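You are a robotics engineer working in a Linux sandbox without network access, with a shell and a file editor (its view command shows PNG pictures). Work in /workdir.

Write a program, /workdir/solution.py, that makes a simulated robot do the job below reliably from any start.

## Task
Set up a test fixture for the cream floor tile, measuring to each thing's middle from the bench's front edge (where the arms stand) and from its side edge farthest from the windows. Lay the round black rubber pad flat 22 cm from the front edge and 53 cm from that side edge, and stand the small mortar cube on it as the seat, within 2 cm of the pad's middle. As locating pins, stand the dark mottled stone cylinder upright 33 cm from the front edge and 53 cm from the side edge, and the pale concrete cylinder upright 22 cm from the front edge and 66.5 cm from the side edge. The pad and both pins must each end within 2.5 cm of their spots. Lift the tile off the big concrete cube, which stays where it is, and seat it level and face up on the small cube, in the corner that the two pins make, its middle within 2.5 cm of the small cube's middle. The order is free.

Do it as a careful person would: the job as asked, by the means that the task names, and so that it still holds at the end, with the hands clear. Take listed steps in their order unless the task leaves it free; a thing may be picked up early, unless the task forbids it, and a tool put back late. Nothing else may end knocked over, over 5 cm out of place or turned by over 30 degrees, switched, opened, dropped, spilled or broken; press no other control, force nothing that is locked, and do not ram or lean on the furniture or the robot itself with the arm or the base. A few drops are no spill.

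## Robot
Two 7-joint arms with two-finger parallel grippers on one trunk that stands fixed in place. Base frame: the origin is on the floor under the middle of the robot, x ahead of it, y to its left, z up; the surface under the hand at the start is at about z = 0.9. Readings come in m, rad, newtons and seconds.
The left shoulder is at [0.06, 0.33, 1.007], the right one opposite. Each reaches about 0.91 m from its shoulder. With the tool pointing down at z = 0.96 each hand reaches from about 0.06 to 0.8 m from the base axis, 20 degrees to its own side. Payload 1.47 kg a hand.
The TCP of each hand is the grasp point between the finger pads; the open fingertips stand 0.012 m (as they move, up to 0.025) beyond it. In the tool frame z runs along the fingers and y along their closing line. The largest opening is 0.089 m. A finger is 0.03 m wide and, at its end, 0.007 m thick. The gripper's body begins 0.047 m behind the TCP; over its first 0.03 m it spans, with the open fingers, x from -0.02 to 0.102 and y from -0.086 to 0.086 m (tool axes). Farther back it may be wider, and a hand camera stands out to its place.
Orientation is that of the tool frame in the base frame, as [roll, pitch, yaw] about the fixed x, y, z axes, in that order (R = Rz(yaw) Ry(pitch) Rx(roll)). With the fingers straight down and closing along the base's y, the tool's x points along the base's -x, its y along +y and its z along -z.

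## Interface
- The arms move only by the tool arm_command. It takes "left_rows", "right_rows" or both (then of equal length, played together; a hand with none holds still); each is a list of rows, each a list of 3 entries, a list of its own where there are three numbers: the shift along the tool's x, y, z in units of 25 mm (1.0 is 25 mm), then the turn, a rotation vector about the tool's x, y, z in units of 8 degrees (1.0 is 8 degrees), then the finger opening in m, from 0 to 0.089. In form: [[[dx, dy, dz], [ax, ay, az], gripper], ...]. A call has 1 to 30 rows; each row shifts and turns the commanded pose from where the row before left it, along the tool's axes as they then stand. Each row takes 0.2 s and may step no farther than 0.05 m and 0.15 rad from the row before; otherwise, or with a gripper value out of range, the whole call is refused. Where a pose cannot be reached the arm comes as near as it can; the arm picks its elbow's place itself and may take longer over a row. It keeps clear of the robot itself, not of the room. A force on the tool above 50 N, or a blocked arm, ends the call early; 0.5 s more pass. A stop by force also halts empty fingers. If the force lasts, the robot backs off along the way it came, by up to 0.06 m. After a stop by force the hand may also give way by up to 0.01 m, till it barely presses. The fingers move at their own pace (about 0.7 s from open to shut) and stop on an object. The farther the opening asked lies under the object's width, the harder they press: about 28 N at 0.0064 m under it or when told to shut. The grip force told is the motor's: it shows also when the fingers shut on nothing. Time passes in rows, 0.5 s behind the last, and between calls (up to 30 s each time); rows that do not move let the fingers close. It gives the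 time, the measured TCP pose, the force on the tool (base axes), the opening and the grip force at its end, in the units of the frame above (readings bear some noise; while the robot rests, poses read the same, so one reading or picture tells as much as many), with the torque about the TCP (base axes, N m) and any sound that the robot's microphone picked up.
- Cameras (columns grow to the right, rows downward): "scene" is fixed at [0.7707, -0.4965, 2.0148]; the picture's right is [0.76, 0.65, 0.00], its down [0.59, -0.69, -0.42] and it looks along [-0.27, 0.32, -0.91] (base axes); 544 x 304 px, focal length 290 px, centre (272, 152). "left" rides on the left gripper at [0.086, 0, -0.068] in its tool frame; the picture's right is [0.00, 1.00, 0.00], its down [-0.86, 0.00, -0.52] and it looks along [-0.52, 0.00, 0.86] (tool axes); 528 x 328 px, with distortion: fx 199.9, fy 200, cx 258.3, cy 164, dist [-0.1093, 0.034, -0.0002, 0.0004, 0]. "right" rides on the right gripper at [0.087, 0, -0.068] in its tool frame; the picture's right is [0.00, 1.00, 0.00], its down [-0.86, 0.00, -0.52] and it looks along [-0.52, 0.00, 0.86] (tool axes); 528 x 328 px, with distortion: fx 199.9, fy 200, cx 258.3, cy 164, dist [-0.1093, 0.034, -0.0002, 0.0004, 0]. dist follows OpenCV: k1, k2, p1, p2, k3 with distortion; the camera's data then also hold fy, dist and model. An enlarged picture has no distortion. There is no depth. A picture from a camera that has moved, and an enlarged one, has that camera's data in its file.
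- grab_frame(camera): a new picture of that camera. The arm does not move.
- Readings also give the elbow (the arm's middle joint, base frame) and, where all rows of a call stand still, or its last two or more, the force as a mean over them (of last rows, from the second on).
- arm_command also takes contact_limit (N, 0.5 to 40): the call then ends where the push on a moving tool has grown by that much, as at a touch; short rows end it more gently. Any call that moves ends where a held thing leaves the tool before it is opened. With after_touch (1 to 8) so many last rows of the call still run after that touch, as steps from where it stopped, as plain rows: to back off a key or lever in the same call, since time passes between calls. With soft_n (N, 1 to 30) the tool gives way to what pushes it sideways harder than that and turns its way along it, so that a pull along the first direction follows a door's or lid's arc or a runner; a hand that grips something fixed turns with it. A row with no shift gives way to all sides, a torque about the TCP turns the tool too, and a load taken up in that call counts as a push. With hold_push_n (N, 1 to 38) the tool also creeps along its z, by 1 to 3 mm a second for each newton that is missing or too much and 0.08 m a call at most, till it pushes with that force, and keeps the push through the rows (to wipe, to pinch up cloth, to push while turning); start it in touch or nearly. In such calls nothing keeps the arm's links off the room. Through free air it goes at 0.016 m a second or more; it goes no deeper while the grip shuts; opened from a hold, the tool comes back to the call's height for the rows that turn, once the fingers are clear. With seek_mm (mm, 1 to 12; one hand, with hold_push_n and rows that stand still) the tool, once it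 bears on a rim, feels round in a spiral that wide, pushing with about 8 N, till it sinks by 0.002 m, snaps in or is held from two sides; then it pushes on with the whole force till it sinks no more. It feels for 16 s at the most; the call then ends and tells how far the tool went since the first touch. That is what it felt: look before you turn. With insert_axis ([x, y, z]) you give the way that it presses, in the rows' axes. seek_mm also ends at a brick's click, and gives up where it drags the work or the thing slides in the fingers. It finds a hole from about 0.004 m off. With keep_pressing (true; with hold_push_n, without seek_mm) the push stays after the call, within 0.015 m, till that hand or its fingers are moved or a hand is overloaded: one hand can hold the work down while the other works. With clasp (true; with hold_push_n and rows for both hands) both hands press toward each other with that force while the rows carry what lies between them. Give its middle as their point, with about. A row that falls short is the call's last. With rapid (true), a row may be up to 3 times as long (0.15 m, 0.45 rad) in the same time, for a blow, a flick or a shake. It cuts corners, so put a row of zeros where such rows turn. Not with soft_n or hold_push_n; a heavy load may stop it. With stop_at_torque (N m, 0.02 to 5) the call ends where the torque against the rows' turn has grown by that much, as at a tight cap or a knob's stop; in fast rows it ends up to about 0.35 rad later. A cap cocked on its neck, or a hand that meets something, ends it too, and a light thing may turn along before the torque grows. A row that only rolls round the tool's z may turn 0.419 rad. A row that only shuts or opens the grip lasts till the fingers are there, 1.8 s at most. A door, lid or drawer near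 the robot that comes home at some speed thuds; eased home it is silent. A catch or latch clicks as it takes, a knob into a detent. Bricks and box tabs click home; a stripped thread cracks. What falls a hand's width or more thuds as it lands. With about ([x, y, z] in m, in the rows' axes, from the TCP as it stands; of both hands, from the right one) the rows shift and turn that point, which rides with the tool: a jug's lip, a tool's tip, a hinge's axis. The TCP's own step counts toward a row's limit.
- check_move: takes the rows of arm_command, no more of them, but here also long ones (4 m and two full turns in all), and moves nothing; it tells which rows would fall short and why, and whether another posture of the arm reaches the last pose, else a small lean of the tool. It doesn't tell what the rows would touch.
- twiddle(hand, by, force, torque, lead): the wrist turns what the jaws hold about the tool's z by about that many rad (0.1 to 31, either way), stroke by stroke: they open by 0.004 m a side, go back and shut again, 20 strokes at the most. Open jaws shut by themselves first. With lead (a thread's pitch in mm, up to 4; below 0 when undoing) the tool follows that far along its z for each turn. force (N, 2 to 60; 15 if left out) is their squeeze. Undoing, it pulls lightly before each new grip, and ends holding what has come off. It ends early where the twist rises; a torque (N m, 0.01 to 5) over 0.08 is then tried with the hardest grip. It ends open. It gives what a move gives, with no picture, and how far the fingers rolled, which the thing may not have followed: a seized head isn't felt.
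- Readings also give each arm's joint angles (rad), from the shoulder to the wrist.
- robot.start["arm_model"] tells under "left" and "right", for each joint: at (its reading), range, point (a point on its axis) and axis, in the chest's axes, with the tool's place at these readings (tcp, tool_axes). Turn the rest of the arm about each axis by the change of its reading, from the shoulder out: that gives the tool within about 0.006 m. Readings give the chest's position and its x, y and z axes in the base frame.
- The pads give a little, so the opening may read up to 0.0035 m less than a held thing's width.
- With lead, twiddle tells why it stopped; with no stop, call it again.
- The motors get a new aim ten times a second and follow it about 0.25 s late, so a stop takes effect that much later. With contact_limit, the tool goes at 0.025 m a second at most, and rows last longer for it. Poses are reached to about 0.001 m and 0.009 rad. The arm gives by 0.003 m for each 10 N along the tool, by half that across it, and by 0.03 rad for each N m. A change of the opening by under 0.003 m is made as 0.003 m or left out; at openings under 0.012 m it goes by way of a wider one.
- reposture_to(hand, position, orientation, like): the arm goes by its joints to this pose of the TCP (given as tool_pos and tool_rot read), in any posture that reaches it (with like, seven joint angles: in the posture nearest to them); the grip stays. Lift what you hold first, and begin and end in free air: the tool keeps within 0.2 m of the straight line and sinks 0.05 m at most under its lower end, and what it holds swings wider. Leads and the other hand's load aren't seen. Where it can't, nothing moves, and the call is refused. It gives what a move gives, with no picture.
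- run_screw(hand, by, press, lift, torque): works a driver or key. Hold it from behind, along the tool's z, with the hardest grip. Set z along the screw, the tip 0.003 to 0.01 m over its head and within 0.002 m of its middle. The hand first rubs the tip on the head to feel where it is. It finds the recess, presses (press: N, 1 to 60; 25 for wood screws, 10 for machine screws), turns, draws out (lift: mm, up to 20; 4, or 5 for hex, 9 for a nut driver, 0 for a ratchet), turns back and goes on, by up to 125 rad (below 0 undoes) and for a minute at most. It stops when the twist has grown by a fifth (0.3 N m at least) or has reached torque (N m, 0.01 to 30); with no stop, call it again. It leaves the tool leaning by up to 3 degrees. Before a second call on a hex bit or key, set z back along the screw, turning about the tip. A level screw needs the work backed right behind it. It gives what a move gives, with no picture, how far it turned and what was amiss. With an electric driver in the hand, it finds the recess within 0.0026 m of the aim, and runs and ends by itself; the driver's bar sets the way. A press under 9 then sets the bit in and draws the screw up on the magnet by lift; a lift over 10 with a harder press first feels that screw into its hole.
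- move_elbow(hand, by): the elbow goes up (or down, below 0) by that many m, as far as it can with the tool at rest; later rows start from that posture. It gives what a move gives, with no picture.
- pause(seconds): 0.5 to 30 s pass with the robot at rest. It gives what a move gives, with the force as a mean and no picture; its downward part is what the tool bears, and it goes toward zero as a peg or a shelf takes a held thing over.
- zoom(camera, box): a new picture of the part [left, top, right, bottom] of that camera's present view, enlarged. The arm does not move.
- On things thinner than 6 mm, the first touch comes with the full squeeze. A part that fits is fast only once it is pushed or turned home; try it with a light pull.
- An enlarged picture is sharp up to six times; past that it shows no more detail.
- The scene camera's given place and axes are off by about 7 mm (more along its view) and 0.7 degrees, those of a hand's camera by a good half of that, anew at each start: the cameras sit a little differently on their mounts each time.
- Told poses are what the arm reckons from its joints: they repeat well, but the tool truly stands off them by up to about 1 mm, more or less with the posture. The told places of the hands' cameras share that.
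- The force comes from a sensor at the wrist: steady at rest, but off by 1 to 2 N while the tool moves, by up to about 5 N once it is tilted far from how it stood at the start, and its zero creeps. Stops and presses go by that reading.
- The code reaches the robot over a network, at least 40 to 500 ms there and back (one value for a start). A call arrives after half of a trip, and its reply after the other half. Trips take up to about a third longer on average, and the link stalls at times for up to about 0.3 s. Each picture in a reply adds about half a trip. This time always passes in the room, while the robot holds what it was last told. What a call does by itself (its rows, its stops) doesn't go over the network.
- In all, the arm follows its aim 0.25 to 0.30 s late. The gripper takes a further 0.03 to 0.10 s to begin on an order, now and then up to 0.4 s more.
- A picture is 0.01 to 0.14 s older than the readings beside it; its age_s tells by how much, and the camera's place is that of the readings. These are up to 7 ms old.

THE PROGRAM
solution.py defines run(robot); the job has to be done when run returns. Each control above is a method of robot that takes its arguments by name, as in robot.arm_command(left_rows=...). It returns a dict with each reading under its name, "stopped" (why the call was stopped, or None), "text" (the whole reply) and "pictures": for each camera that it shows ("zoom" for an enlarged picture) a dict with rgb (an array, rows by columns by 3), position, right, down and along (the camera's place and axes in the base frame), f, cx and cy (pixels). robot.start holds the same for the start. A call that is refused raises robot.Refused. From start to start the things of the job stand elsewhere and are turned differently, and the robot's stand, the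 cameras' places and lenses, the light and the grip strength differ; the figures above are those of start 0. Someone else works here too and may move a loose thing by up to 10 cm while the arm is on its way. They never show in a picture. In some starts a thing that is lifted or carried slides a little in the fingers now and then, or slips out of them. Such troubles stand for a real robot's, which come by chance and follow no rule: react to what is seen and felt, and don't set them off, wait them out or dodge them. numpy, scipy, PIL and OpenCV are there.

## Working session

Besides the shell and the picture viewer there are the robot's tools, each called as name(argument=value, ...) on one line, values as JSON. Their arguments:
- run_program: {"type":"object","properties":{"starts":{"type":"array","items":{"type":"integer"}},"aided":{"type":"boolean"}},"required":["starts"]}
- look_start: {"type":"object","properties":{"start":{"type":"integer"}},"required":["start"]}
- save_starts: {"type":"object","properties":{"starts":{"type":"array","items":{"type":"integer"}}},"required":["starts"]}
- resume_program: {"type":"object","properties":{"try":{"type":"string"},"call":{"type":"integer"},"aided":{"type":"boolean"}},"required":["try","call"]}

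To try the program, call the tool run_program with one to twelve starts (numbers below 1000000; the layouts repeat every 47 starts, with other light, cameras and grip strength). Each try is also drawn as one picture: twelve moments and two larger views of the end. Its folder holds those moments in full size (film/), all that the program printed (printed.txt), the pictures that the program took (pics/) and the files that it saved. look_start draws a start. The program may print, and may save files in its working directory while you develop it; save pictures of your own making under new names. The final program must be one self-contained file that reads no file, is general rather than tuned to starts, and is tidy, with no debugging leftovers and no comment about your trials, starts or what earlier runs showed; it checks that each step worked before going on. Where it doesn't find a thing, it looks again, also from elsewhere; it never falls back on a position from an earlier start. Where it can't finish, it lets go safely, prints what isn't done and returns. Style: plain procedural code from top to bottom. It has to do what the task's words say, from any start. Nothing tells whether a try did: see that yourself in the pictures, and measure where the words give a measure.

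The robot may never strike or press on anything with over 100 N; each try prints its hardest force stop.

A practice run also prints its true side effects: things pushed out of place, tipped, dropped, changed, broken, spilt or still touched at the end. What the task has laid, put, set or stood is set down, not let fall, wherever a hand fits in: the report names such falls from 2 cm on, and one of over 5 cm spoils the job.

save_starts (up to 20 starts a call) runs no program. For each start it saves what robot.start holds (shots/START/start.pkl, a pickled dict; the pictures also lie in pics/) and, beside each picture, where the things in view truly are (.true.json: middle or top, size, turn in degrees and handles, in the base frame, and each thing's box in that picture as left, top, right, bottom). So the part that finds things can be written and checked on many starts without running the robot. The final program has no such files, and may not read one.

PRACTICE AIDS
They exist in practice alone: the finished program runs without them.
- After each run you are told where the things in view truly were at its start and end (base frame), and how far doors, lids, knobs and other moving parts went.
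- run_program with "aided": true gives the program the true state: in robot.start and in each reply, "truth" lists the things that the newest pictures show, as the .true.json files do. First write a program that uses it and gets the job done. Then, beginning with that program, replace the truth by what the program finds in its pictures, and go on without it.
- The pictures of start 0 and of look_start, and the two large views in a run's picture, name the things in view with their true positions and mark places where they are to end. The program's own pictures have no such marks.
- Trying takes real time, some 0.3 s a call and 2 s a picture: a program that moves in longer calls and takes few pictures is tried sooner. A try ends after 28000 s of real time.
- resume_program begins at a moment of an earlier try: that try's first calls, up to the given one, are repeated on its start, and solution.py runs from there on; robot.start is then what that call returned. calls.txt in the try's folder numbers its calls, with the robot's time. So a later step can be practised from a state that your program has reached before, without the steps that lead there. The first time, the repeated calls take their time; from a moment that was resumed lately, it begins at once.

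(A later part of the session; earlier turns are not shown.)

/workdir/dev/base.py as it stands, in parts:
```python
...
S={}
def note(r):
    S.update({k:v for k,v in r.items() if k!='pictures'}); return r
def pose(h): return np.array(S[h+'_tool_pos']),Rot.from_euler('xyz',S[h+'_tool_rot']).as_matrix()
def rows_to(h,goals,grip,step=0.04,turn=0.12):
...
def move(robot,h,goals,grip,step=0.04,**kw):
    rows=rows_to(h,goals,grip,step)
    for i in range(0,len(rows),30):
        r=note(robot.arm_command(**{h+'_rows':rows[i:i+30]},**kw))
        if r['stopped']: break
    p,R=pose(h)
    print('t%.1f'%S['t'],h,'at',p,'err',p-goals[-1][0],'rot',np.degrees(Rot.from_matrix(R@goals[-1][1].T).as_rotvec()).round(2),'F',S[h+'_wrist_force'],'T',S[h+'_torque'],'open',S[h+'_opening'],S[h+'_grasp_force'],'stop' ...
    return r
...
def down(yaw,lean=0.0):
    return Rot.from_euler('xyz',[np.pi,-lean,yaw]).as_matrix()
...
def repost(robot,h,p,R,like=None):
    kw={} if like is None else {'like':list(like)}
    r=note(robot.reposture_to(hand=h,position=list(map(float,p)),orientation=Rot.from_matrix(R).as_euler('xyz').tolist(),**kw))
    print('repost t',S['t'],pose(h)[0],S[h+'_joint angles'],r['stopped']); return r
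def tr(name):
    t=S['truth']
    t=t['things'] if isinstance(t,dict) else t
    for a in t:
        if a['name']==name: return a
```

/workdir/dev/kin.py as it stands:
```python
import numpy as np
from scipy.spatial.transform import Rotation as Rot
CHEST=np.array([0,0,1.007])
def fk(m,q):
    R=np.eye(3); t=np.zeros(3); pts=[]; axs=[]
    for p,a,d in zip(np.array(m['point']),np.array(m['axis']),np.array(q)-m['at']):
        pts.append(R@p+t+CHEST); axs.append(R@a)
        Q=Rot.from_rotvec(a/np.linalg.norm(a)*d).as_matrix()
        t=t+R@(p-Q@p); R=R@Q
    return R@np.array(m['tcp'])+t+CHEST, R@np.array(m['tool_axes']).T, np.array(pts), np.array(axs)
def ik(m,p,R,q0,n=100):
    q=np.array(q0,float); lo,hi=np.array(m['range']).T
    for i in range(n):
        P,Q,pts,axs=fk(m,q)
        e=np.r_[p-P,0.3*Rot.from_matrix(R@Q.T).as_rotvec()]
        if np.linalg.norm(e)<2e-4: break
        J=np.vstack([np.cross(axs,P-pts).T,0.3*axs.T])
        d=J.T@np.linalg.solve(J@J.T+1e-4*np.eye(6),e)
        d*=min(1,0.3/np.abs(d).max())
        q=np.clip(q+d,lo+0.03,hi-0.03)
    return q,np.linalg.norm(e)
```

View /workdir/runs/004_start0/film.png

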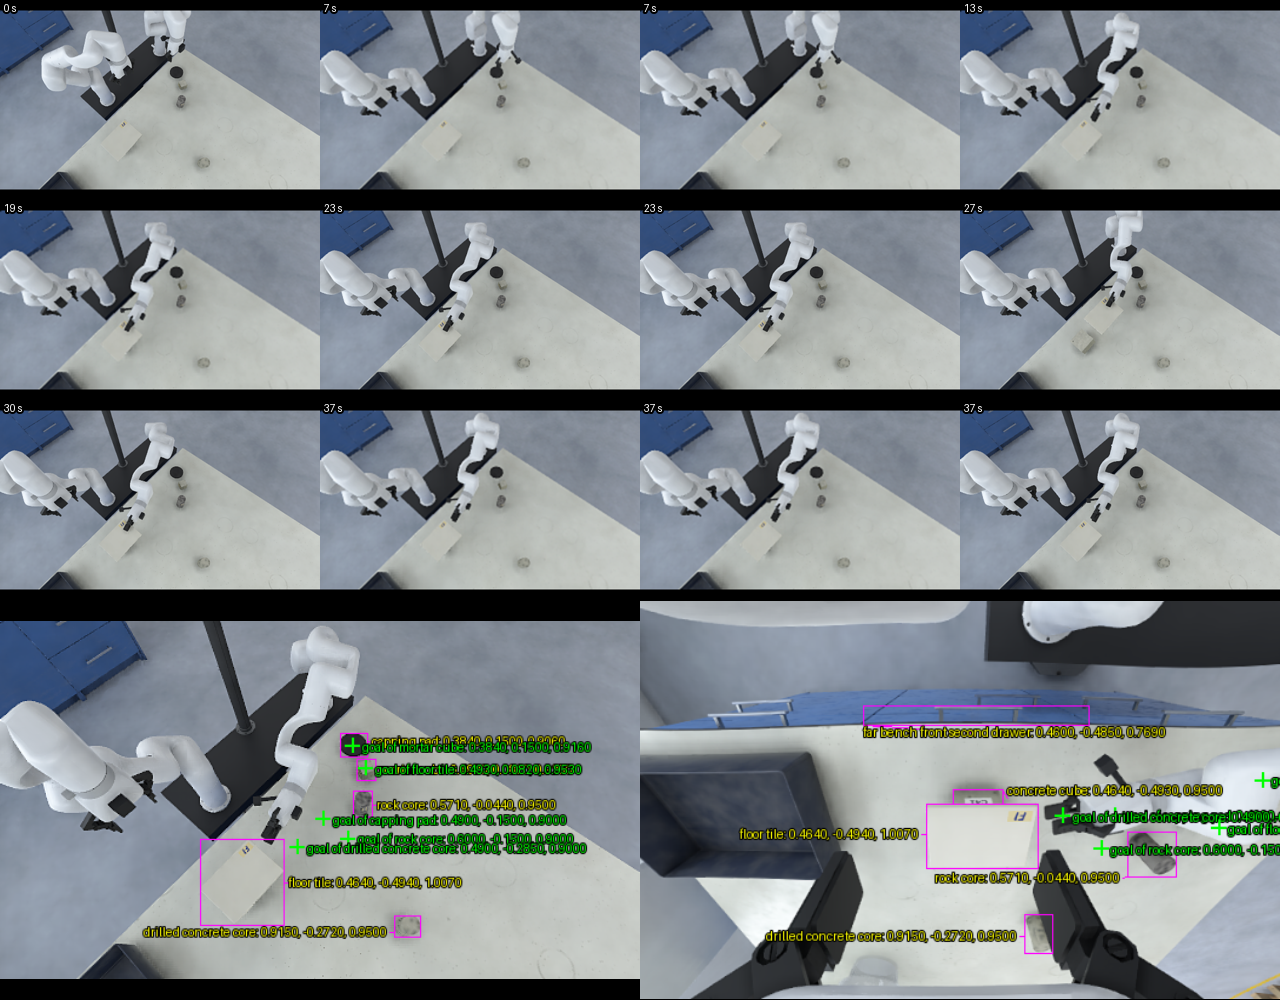

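```bash
cd /workdir; cat > dev/grid.py <<'E'
import sys,cv2,numpy as np,os
out=sys.argv[1]; cols=int(sys.argv[2]); fs=sys.argv[3:]
ims=[]
for f in fs:
    a=cv2.imread(f); im=np.zeros((330,546,3),np.uint8)
    if a.shape[1]>546 or a.shape[0]>330:
        k=min(546/a.shape[1],330/a.shape[0]); a=cv2.resize(a,None,fx=k,fy=k,interpolation=cv2.INTER_AREA)
    im[:a.shape[0],:a.shape[1]]=a[:330,:546]
    cv2.putText(im,'/'.join(f.split('/')[-3::2]),(4,14),0,0.45,(0,255,255),1); ims.append(im)
while len(ims)%cols: ims.append(np.zeros_like(ims[0]))
cv2.imwrite(out,np.vstack([np.hstack(ims[i:i+cols]) for i in range(0,len(ims),cols)]))
E
P=runs/004_start0/pics; python3 dev/grid.py dev/g.png 3 $P/001_zoom.png $P/005_left.png $P/008_left.png $P/011_left.png $P/012_zoom.png $P/020_left.png
```

```text
(no output)
```

View /workdir/dev/g.png

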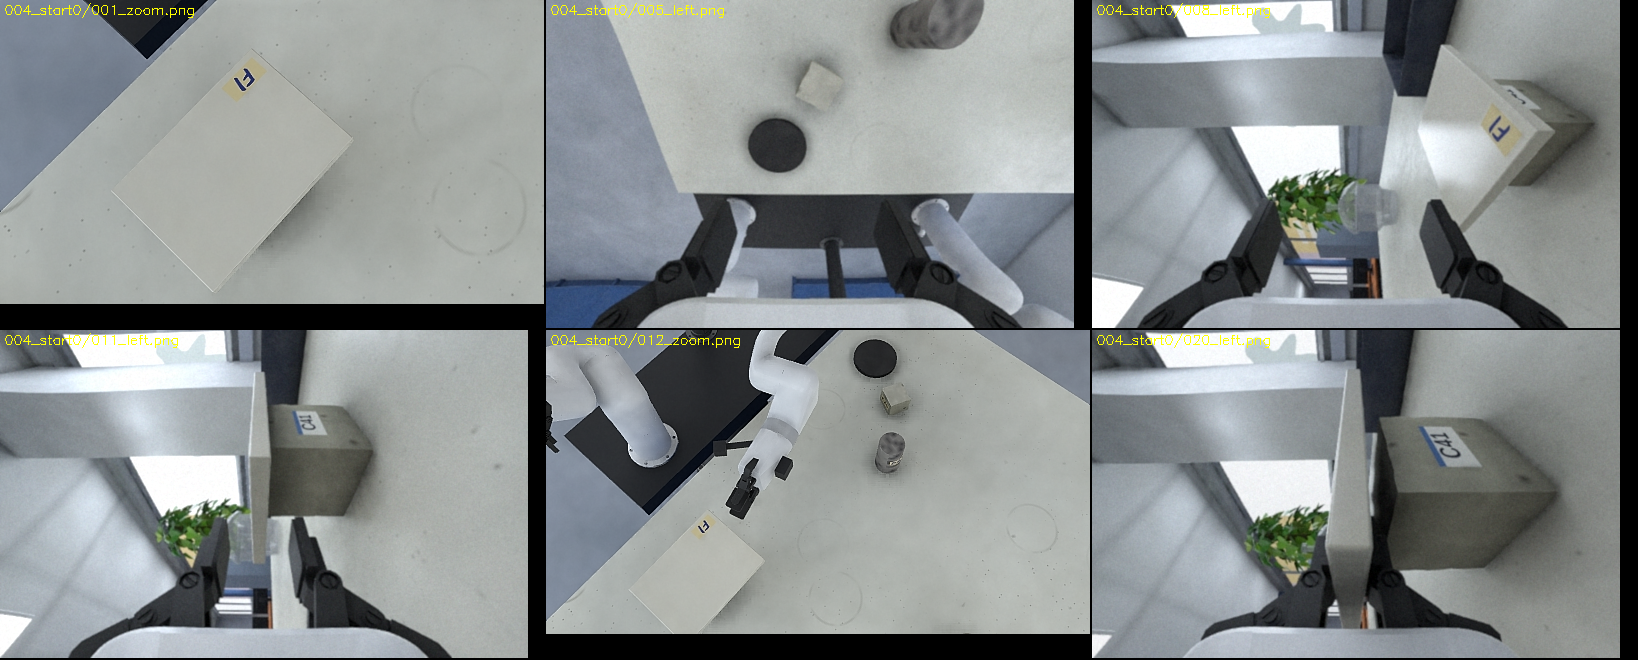

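```bash
cd /workdir; cat > dev/e2.py <<'E'
def run(robot):
    note(robot.start)
    P=np.array(tr('capping pad')['centre']); C=np.array(tr('drilled concrete core')['centre'])
    repost(robot,'left',[P[0],P[1],1.15],down(0),like=[0.5,0,0,1.7,0,1.7,0])
    repost(robot,'right',[0.5,-0.33,1.2],down(0),like=[0,0,0,1.7,0,1.7,0])
    note(robot.grab_frame(camera='scene'))
    # drag test
    R=down(0)
    move(robot,'left',[(np.r_[P[:2],0.95],R)],0.0)
    move(robot,'left',[(np.r_[P[:2],0.925],R)],0.0,step=0.002,contact_limit=4)
    print(tr('capping pad'))
    for F in (4,10):
        r=note(robot.arm_command(left_rows=[[[0,0,0],[0,0,0],0.0]]*5+[[[0,0.16,0],[0,0,0],0.0]]*10,hold_push_n=F))
        print(r['text'].split('right_')[0][:300], r['stopped']); print(tr('capping pad'))
    move(robot,'left',[(pose('left')[0]+[0,0,0.12],R)],0.06)
    note(robot.grab_frame(camera='scene'))
    P=np.array(tr('capping pad')['centre']); print(P)
    R=down(-np.pi/2)
    move(robot,'left',[(np.r_[P[0],P[1]+0.08,1.05],R),(np.r_[P[0],P[1]+0.08,0.935],R)],0.06)
    move(robot,'left',[(np.r_[P[0],P[1]+0.08,0.91],R)],0.06,step=0.002,contact_limit=3)
    z=pose('left')[0][2]+0.004
    move(robot,'left',[(np.r_[P[0],P[1]+0.08,z],R)],0.06)
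    move(robot,'left',[(np.r_[P[0],P[1]-0.0,z],R)],0.06,step=0.01)
    print(tr('capping pad')); robot.grab_frame(camera='left')
    move(robot,'left',[(np.r_[P[0],P[1]+0.02,z],R),(np.r_[P[0],P[1]+0.02,1.15],R)],0.06)
    # reach test
    sh=np.array([0.06,-0.33]); yaw=np.arctan2(*(C[:2]-sh)[::-1]); u=np.array([np.cos(yaw),np.sin(yaw)])
    for L in (30,45,55,62,70):
        R=down(yaw,np.radians(L))
        goals=[(np.r_[sh+u*0.7,1.1],R),(np.r_[sh+u*0.76,0.99],R)]
        rows=rows_to('right',goals,0.089,step=0.3,turn=1.0)
        n0=len(rows)
        ds=np.arange(0.78,0.915,0.006)
        last=0.76
        for d in ds:
            rows.append([(R.T@np.r_[u*(d-last),0]/0.025).tolist(),[0,0,0],0.089]); last=d
        print(L,n0,ds.round(3)[[0,10,20]],robot.check_move(right_rows=rows[:30])['text'][:700])
    R=down(yaw,np.radians(58))
    move(robot,'right',[(np.r_[sh+u*0.8,1.12],R)],0.089)
    print(S['right_joint angles'])
    for d in (0.85,0.87,0.88,0.89,0.90):
        r=move(robot,'right',[(np.r_[sh+u*d,1.07],R)],0.089)
        print(S['right_joint angles'],S['right_elbow'],[l for l in r['text'].split('\n') if ':' not in l[:25]])
    r=move(robot,'right',[(np.r_[sh+u*0.88,1.07],R)],0.089)
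    # look at the right arm from the side
    z=np.array([0.25,-0.95,-0.2]); z/=np.linalg.norm(z); x=np.array([0,0,1.])-z[2]*z; x/=np.linalg.norm(x)
    cam=np.c_[x,np.cross(z,x),z]@Rot.from_euler('y',31,degrees=True).as_matrix()
    repost(robot,'left',[0.55,0.1,1.1],cam)
    robot.grab_frame(camera='left')
    robot.zoom(camera='left',box=[120,40,400,210])
    robot.grab_frame(camera='scene')
    pickle.dump({k:v for k,v in S.items()},open('S.pkl','wb'))
E
cat dev/base.py dev/e2.py > solution.py
```

```text
(no output)
```

run_program(starts=[32], aided=true)

```text
start 32: the program ran to its end; ended at 47 s after 31 calls; force stops 0; side effects: none; picture: runs/005_start32/film.png
truly, at the start (base frame, m): capping pad middle [0.455, 0.332, 0.906], turned 171.0 degrees; far bench top top [1.235, -0.285, 0.9], turned -90.0 degrees; mortar cube middle [0.65, 0.304, 0.925], turned -92.0 degrees; rock core middle [0.481, 0.089, 0.95], turned 131.0 degrees; drilled concrete core middle [0.945, -0.153, 0.95], turned 8.0 degrees; floor tile middle [0.55, -0.29, 1.007], turned -90.0 degrees; concrete cube middle [0.55, -0.29, 0.95], turned -90.0 degrees
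truly, at the end (base frame, m): capping pad middle [0.455, 0.347, 0.906], turned 169.0 degrees; far bench top top [1.235, -0.285, 0.9], turned -90.0 degrees; mortar cube middle [0.65, 0.304, 0.925], turned -92.0 degrees; rock core middle [0.481, 0.089, 0.95], turned 131.0 degrees; drilled concrete core middle [0.945, -0.153, 0.95], turned 8.0 degrees; floor tile middle [0.55, -0.29, 1.007], turned -90.0 degrees; far bench front first drawer middle [0.56, 0.265, 0.769], slid to 0.0 (shut 0.0, open 0.38); concrete cube middle [0.55, -0.29, 0.95], turned -90.0 degrees
truly, parts that move: far bench front first drawer slides from 0 (shut) to 380 (open) mm: 0 at the start, 0 to 0 on the way, 0 at the end; far bench front second drawer slides from 0 (shut) to 380 (open) mm: 0 at the start, 0 to 0 on the way, 0 at the end
 short by 0.004 m and 0.0 rad; no clear posture reaches the last pose from here)
70 3 [0.78 0.84 0.9 ] right hand would fall short: row 26 (row 26: the arm is stretched; short by 0.005 m and 0.0 rad; no clear posture reaches the last pose from here)
t36.5 right at [ 0.8446 -0.1737  1.1198] err [ 0.0001 -0.0006 -0.0002] rot [ 0.03  0.08 -0.12] F [2.1, -1.0, 0.3] T [0.08, 0.23, 0.15] open 0.0888 0.0 stop None
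[0.206, 0.565, -0.012, 1.34, 0.009, 0.225, -0.002]
t37.6 right at [ 0.8932 -0.163   1.0708] err [-0.0003  0.0003  0.0008] rot [ 0.07 -0.09  0.28] F [2.2, -1.0, 0.7] T [0.08, 0.25, 0.17] open 0.0888 0.0 stop None
[0.195, 0.824, 0.005, 1.058, 0.012, 0.248, -0.016] [0.3059, -0.2812, 1.168] ["right joints allow a turn about the tool's z of: [3.491, -3.491]"]
t38.7 right at [ 0.9137 -0.1595  1.0689] err [ 0.0006 -0.0001 -0.0011] rot [ 0.02  0.14 -0.23] F [2.5, -0.7, -0.1] T [0.07, 0.2, 0.14] open 0.0888 0.1 stop None
[0.202, 0.956, -0.01, 0.829, 0.009, 0.346, 0.0] [0.324, -0.2761, 1.133] ["right joints allow a turn about the tool's z of: [3.491, -3.491]"]
t39.8 right at [ 0.9223 -0.1573  1.0705] err [-0.0006  0.0001  0.0005] rot [ 0.04  0.03 -0.12] F [2.3, -0.8, 0.0] T [0.08, 0.19, 0.15] open 0.0888 0.1 stop None
[0.202, 1.047, -0.01, 0.665, 0.009, 0.417, 0.003] [0.3342, -0.2738, 1.1078] ["right joints allow a turn about the tool's z of: [3.316, -3.316]"]
t41.0 right at [ 0.9284 -0.1558  1.0692] err [-0.0043 -0.0003 -0.0008] rot [-0.06 -0.23  0.03] F [2.2, -0.6, 0.2] T [0.05, 0.23, 0.11] open 0.0888 0.0 stop None
[0.199, 1.164, -0.007, 0.456, 0.009, 0.504, -0.005] [0.344, -0.2731, 1.0739] ['right hand out of reach, approached as far as the arm can: row 1 (row 1: the arm is stretched; short by 0.005 m and 0.0 rad)', "right joints allow a turn about the tool's z of: [3.142, -3.142]"]
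t42.0 right at [ 0.9284 -0.1563  1.0699] err [-0.0141 -0.0028 -0.0001] rot [-0.06 -0.23  0.03] F [2.3, -0.6, 0.3] T [0.05, 0.22, 0.11] open 0.0888 0.0 stop None
[0.199, 1.166, -0.007, 0.454, 0.009, 0.508, -0.005] [0.344, -0.2731, 1.0739] ['right hand out of reach, approached as far as the arm can: row 1 (row 1: the arm is stretched; short by 0.014 m and 0.0 rad)', "right joints allow a turn about the tool's z of: [3.142, -3.142]"]
t43.1 right at [ 0.9225 -0.1576  1.0702] err [-0.0004 -0.0002  0.0002] rot [-0.04 -0.34  0.03] F [2.0, -0.9, 0.7] T [0.06, 0.24, 0.13] open 0.0888 0.0 stop None
repost t 46.2 [0.5501 0.0998 1.0998] [-0.66, 0.225, 0.689, 2.265, 1.901, 1.566, -2.506] None
```

```bash
cd /workdir; D=$(ls -d runs/*start32 | tail -1); cat $D/printed.txt | cut -c1-600; ls $D/pics
```

```text
repost t 3.6 [0.4551 0.3324 1.15  ] [0.309, -0.253, -0.258, 1.768, -0.065, 1.62, 0.058] None
repost t 7.2 [ 0.4999 -0.3303  1.2004] [0.12, -0.03, -0.115, 1.396, -0.005, 1.773, 0.007] None
t9.6 left at [0.4547 0.3317 0.95  ] err [-0.0003 -0.0003  0.    ] rot [-0.09  0.11  0.  ] F [0.0, -0.1, 0.1] T [0.01, -0.01, -0.01] open 0.0 22.7 stop None
t12.2 left at [0.455  0.3318 0.9367] err [ 0.     -0.0002  0.0117] rot [-0.09  0.    0.  ] F [-0.5, -0.3, 0.9] T [0.04, -0.06, 0.0] open 0.0 23.0 stop stopped in row 10 (left hand): the force on the tool changed by as much as was asked; the commanded pose now lies on the row's line, as far along as the tool got
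{'name': 'capping pad', 'centre': [0.455, 0.332, 0.906], 'size': [0.104, 0.104, 0.013], 'yaw': 171.0, 'tilt': 0, 'foot_top_z': [0.9, 0.913]}
t: 15.9
left_tool_pos: [0.4549, 0.2923, 0.9368]
left_tool_rot: [3.142, 0.0, 0.0]
left_wrist_force: [0.3, 3.0, 3.4]
left_torque: [0.08, -0.03, 0.01]
left_opening: 0.0
left_grasp_force: 22.5
left_joint angles: [0.314, -0.213, -0.209, 2.353, -0.052, 0.998, 0.138]
left_elbow: [0.0519, 0.344, 1.304]
 None
{'name': 'capping pad', 'centre': [0.457, 0.312, 0.906], 'size': [0.104, 0.104, 0.013], 'yaw': 170.0, 'tilt': 0, 'foot_top_z': [0.9, 0.913]}
t: 19.7
left_tool_pos: [0.4563, 0.254, 0.9364]
left_tool_rot: [-3.14, -0.002, -0.002]
left_wrist_force: [-1.3, 6.2, 10.1]
left_torque: [0.18, 0.07, -0.07]
left_opening: 0.0
left_grasp_force: 22.1
left_joint angles: [0.351, -0.187, -0.154, 2.332, -0.037, 0.995, 0.218]
left_elbow: [0.0599, 0.3389, 1.3 None
{'name': 'capping pad', 'centre': [0.46, 0.277, 0.906], 'size': [0.104, 0.104, 0.013], 'yaw': 167.0, 'tilt': 0, 'foot_top_z': [0.9, 0.913]}
t21.0 left at [0.4543 0.2513 1.0505] err [-0.002  -0.0027 -0.0059] rot [ 0.09 -0.23  0.29] F [0.0, 0.0, -0.2] T [0.01, -0.02, -0.02] open 0.0605 0.0 stop None
[0.46  0.277 0.906]
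t25.4 left at [0.4606 0.3573 0.9363] err [0.0006 0.0003 0.0013] rot [-0.23  0.38 -0.18] F [-0.2, -0.3, -0.2] T [0.05, -0.02, 0.0] open 0.0605 0.0 stop None
t26.9 left at [0.4605 0.357  0.934 ] err [ 0.0005 -0.      0.024 ] rot [-0.17  0.21 -0.24] F [-0.8, -0.4, 1.1] T [0.06, -0.07, 0.0] open 0.0605 0.0 stop stopped in row 4 (left hand): the force on the tool changed by as much as was asked; the commanded pose now lies on the row's line, as far along as the tool got
t27.8 left at [0.46   0.357  0.9374] err [ 0.     -0.     -0.0006] rot [-0.17  0.32 -0.24] F [0.0, -0.2, -0.1] T [0.04, -0.01, 0.0] open 0.0605 0.1 stop None
t30.3 left at [0.4606 0.2767 0.9382] err [ 0.0006 -0.0003  0.0002] rot [ 0.12 -0.43  0.27] F [-0.1, 0.0, 0.0] T [-0.01, -0.01, 0.0] open 0.0605 0.2 stop None
{'name': 'capping pad', 'centre': [0.455, 0.347, 0.906], 'size': [0.104, 0.104, 0.013], 'yaw': 169.0, 'tilt': 0, 'foot_top_z': [0.9, 0.913]}
t32.7 left at [0.4591 0.2969 1.1493] err [-0.0009 -0.0001 -0.0007] rot [0.29 0.09 0.33] F [0.0, 0.0, -0.3] T [0.0, -0.01, 0.0] open 0.0605 0.1 stop None
30 2 [0.78 0.84 0.9 ] right hand would fall short: row 10, 11, 12, 13, 14, 15, 16, 17, 18, 19, 20, 21, 22, 23, 24, 25 (row 10: the arm is stretched; short by 0.004 m and 0.0 rad; no clear posture reaches the last pose from here)
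45 2 [0.78 0.84 0.9 ] right hand would fall short: row 19, 20, 21, 22, 23, 24, 25 (row 19: the arm is stretched; short by 0.007 m and 0.0 rad; no clear posture reaches the last pose from here)
55 2 [0.78 0.84 0.9 ] right hand would fall short: row 23, 24, 25 (row 23: the arm is stretched; short by 0.008 m and 0.0 rad; no clear posture reaches the last pose from here)
62 3 [0.78 0.84 0.9 ] right hand would fall short: row 25, 26 (row 25: the arm is stretched; short by 0.004 m and 0.0 rad; no clear posture reaches the last pose from here)
70 3 [0.78 0.84 0.9 ] right hand would fall short: row 26 (row 26: the arm is stretched; short by 0.005 m and 0.0 rad; no clear posture reaches the last pose from here)
t36.5 right at [ 0.8446 -0.1737  1.1198] err [ 0.0001 -0.0006 -0.0002] rot [ 0.03  0.08 -0.12] F [2.1, -1.0, 0.3] T [0.08, 0.23, 0.15] open 0.0888 0.0 stop None
[0.206, 0.565, -0.012, 1.34, 0.009, 0.225, -0.002]
t37.6 right at [ 0.8932 -0.163   1.0708] err [-0.0003  0.0003  0.0008] rot [ 0.07 -0.09  0.28] F [2.2, -1.0, 0.7] T [0.08, 0.25, 0.17] open 0.0888 0.0 stop None
[0.195, 0.824, 0.005, 1.058, 0.012, 0.248, -0.016] [0.3059, -0.2812, 1.168] ["right joints allow a turn about the tool's z of: [3.491, -3.491]"]
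t38.7 right at [ 0.9137 -0.1595  1.0689] err [ 0.0006 -0.0001 -0.0011] rot [ 0.02  0.14 -0.23] F [2.5, -0.7, -0.1] T [0.07, 0.2, 0.14] open 0.0888 0.1 stop None
[0.202, 0.956, -0.01, 0.829, 0.009, 0.346, 0.0] [0.324, -0.2761, 1.133] ["right joints allow a turn about the tool's z of: [3.491, -3.491]"]
t39.8 right at [ 0.9223 -0.1573  1.0705] err [-0.0006  0.0001  0.0005] rot [ 0.04  0.03 -0.12] F [2.3, -0.8, 0.0] T [0.08, 0.19, 0.15] open 0.0888 0.1 stop None
[0.202, 1.047, -0.01, 0.665, 0.009, 0.417, 0.003] [0.3342, -0.2738, 1.1078] ["right joints allow a turn about the tool's z of: [3.316, -3.316]"]
t41.0 right at [ 0.9284 -0.1558  1.0692] err [-0.0043 -0.0003 -0.0008] rot [-0.06 -0.23  0.03] F [2.2, -0.6, 0.2] T [0.05, 0.23, 0.11] open 0.0888 0.0 stop None
[0.199, 1.164, -0.007, 0.456, 0.009, 0.504, -0.005] [0.344, -0.2731, 1.0739] ['right hand out of reach, approached as far as the arm can: row 1 (row 1: the arm is stretched; short by 0.005 m and 0.0 rad)', "right joints allow a turn about the tool's z of: [3.142, -3.142]"]
t42.0 right at [ 0.9284 -0.1563  1.0699] err [-0.0141 -0.0028 -0.0001] rot [-0.06 -0.23  0.03] F [2.3, -0.6, 0.3] T [0.05, 0.22, 0.11] open 0.0888 0.0 stop None
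[0.199, 1.166, -0.007, 0.454, 0.009, 0.508, -0.005] [0.344, -0.2731, 1.0739] ['right hand out of reach, approached as far as the arm can: row 1 (row 1: the arm is stretched; short by 0.014 m and 0.0 rad)', "right joints allow a turn about the tool's z of: [3.142, -3.142]"]
t43.1 right at [ 0.9225 -0.1576  1.0702] err [-0.0004 -0.0002  0.0002] rot [-0.04 -0.34  0.03] F [2.0, -0.9, 0.7] T [0.06, 0.24, 0.13] open 0.0888 0.0 stop None
repost t 46.2 [0.5501 0.0998 1.0998] [-0.66, 0.225, 0.689, 2.265, 1.901, 1.566, -2.506] None
000_left.json
000_left.png
000_right.json
000_right.png
000_scene.json
000_scene.png
004_scene.json
004_scene.png
012_scene.json
012_scene.png
018_left.json
018_left.png
036_left.json
036_left.png
037_zoom.json
037_zoom.png
038_scene.json
038_scene.png
```

```bash
cd /workdir; ls runs/005_start32; cat > dev/t2.py <<'E'
from kin import *
import pickle,json,cv2,glob
D='/workdir/runs/005_start32/'
S=pickle.load(open(glob.glob(D+'**/S.pkl',recursive=True)[0],'rb'))
m=S['arm_model']['right']; P,R,pts,axs=fk(m,S['right_joint angles']); print(P,S['right_tool_pos']); print(pts.round(3))
def proj(c,X):
    d=np.atleast_2d(X)-c['position']; x=d@c['right']/(d@c['along']); y=d@c['down']/(d@c['along'])
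    if 'dist' in c:
        r=x*x+y*y; k=1+c['dist'][0]*r+c['dist'][1]*r*r; x=x*k;y=y*k
    return np.c_[c['cx']+c['f']*x,c['cy']+c['f']*y]
out=[]
for n in ('036_left','038_scene'):
    c=json.load(open(D+f'pics/{n}.json')); im=cv2.resize(cv2.imread(D+f'pics/{n}.png'),None,fx=2.5,fy=2.5,interpolation=cv2.INTER_CUBIC)
    chain=[pts[0],pts[2],pts[3],pts[4],pts[4]+(pts[6]-pts[4])-((pts[6]-pts[4])@R[:,2])*R[:,2],pts[6],P]
    for a,b in zip(chain,chain[1:]):
        for dz,col in ((0,(0,0,255)),(-0.05,(0,255,0))):
            u=(proj(c,np.linspace(a,b,10)+[0,0,dz])+.0)*2.5
            cv2.polylines(im,[u.astype(np.int32)],False,col,1)
    out.append(im[:760,:1320])
cv2.imwrite('/workdir/dev/g.png',np.vstack(out))
E
cd dev; python3 t2.py
```

```text
S.pkl
calls.txt
film
film.png
pics
printed.txt
solution.py
[ 0.9222525  -0.15684737  1.07003672] [0.9225, -0.1576, 1.0698]
[[ 0.06  -0.33   1.007]
 [ 0.06  -0.33   1.007]
 [ 0.308 -0.28   1.155]
 [ 0.334 -0.275  1.11 ]
 [ 0.677 -0.206  1.136]
 [ 0.677 -0.206  1.136]
 [ 0.797 -0.182  1.149]]
```

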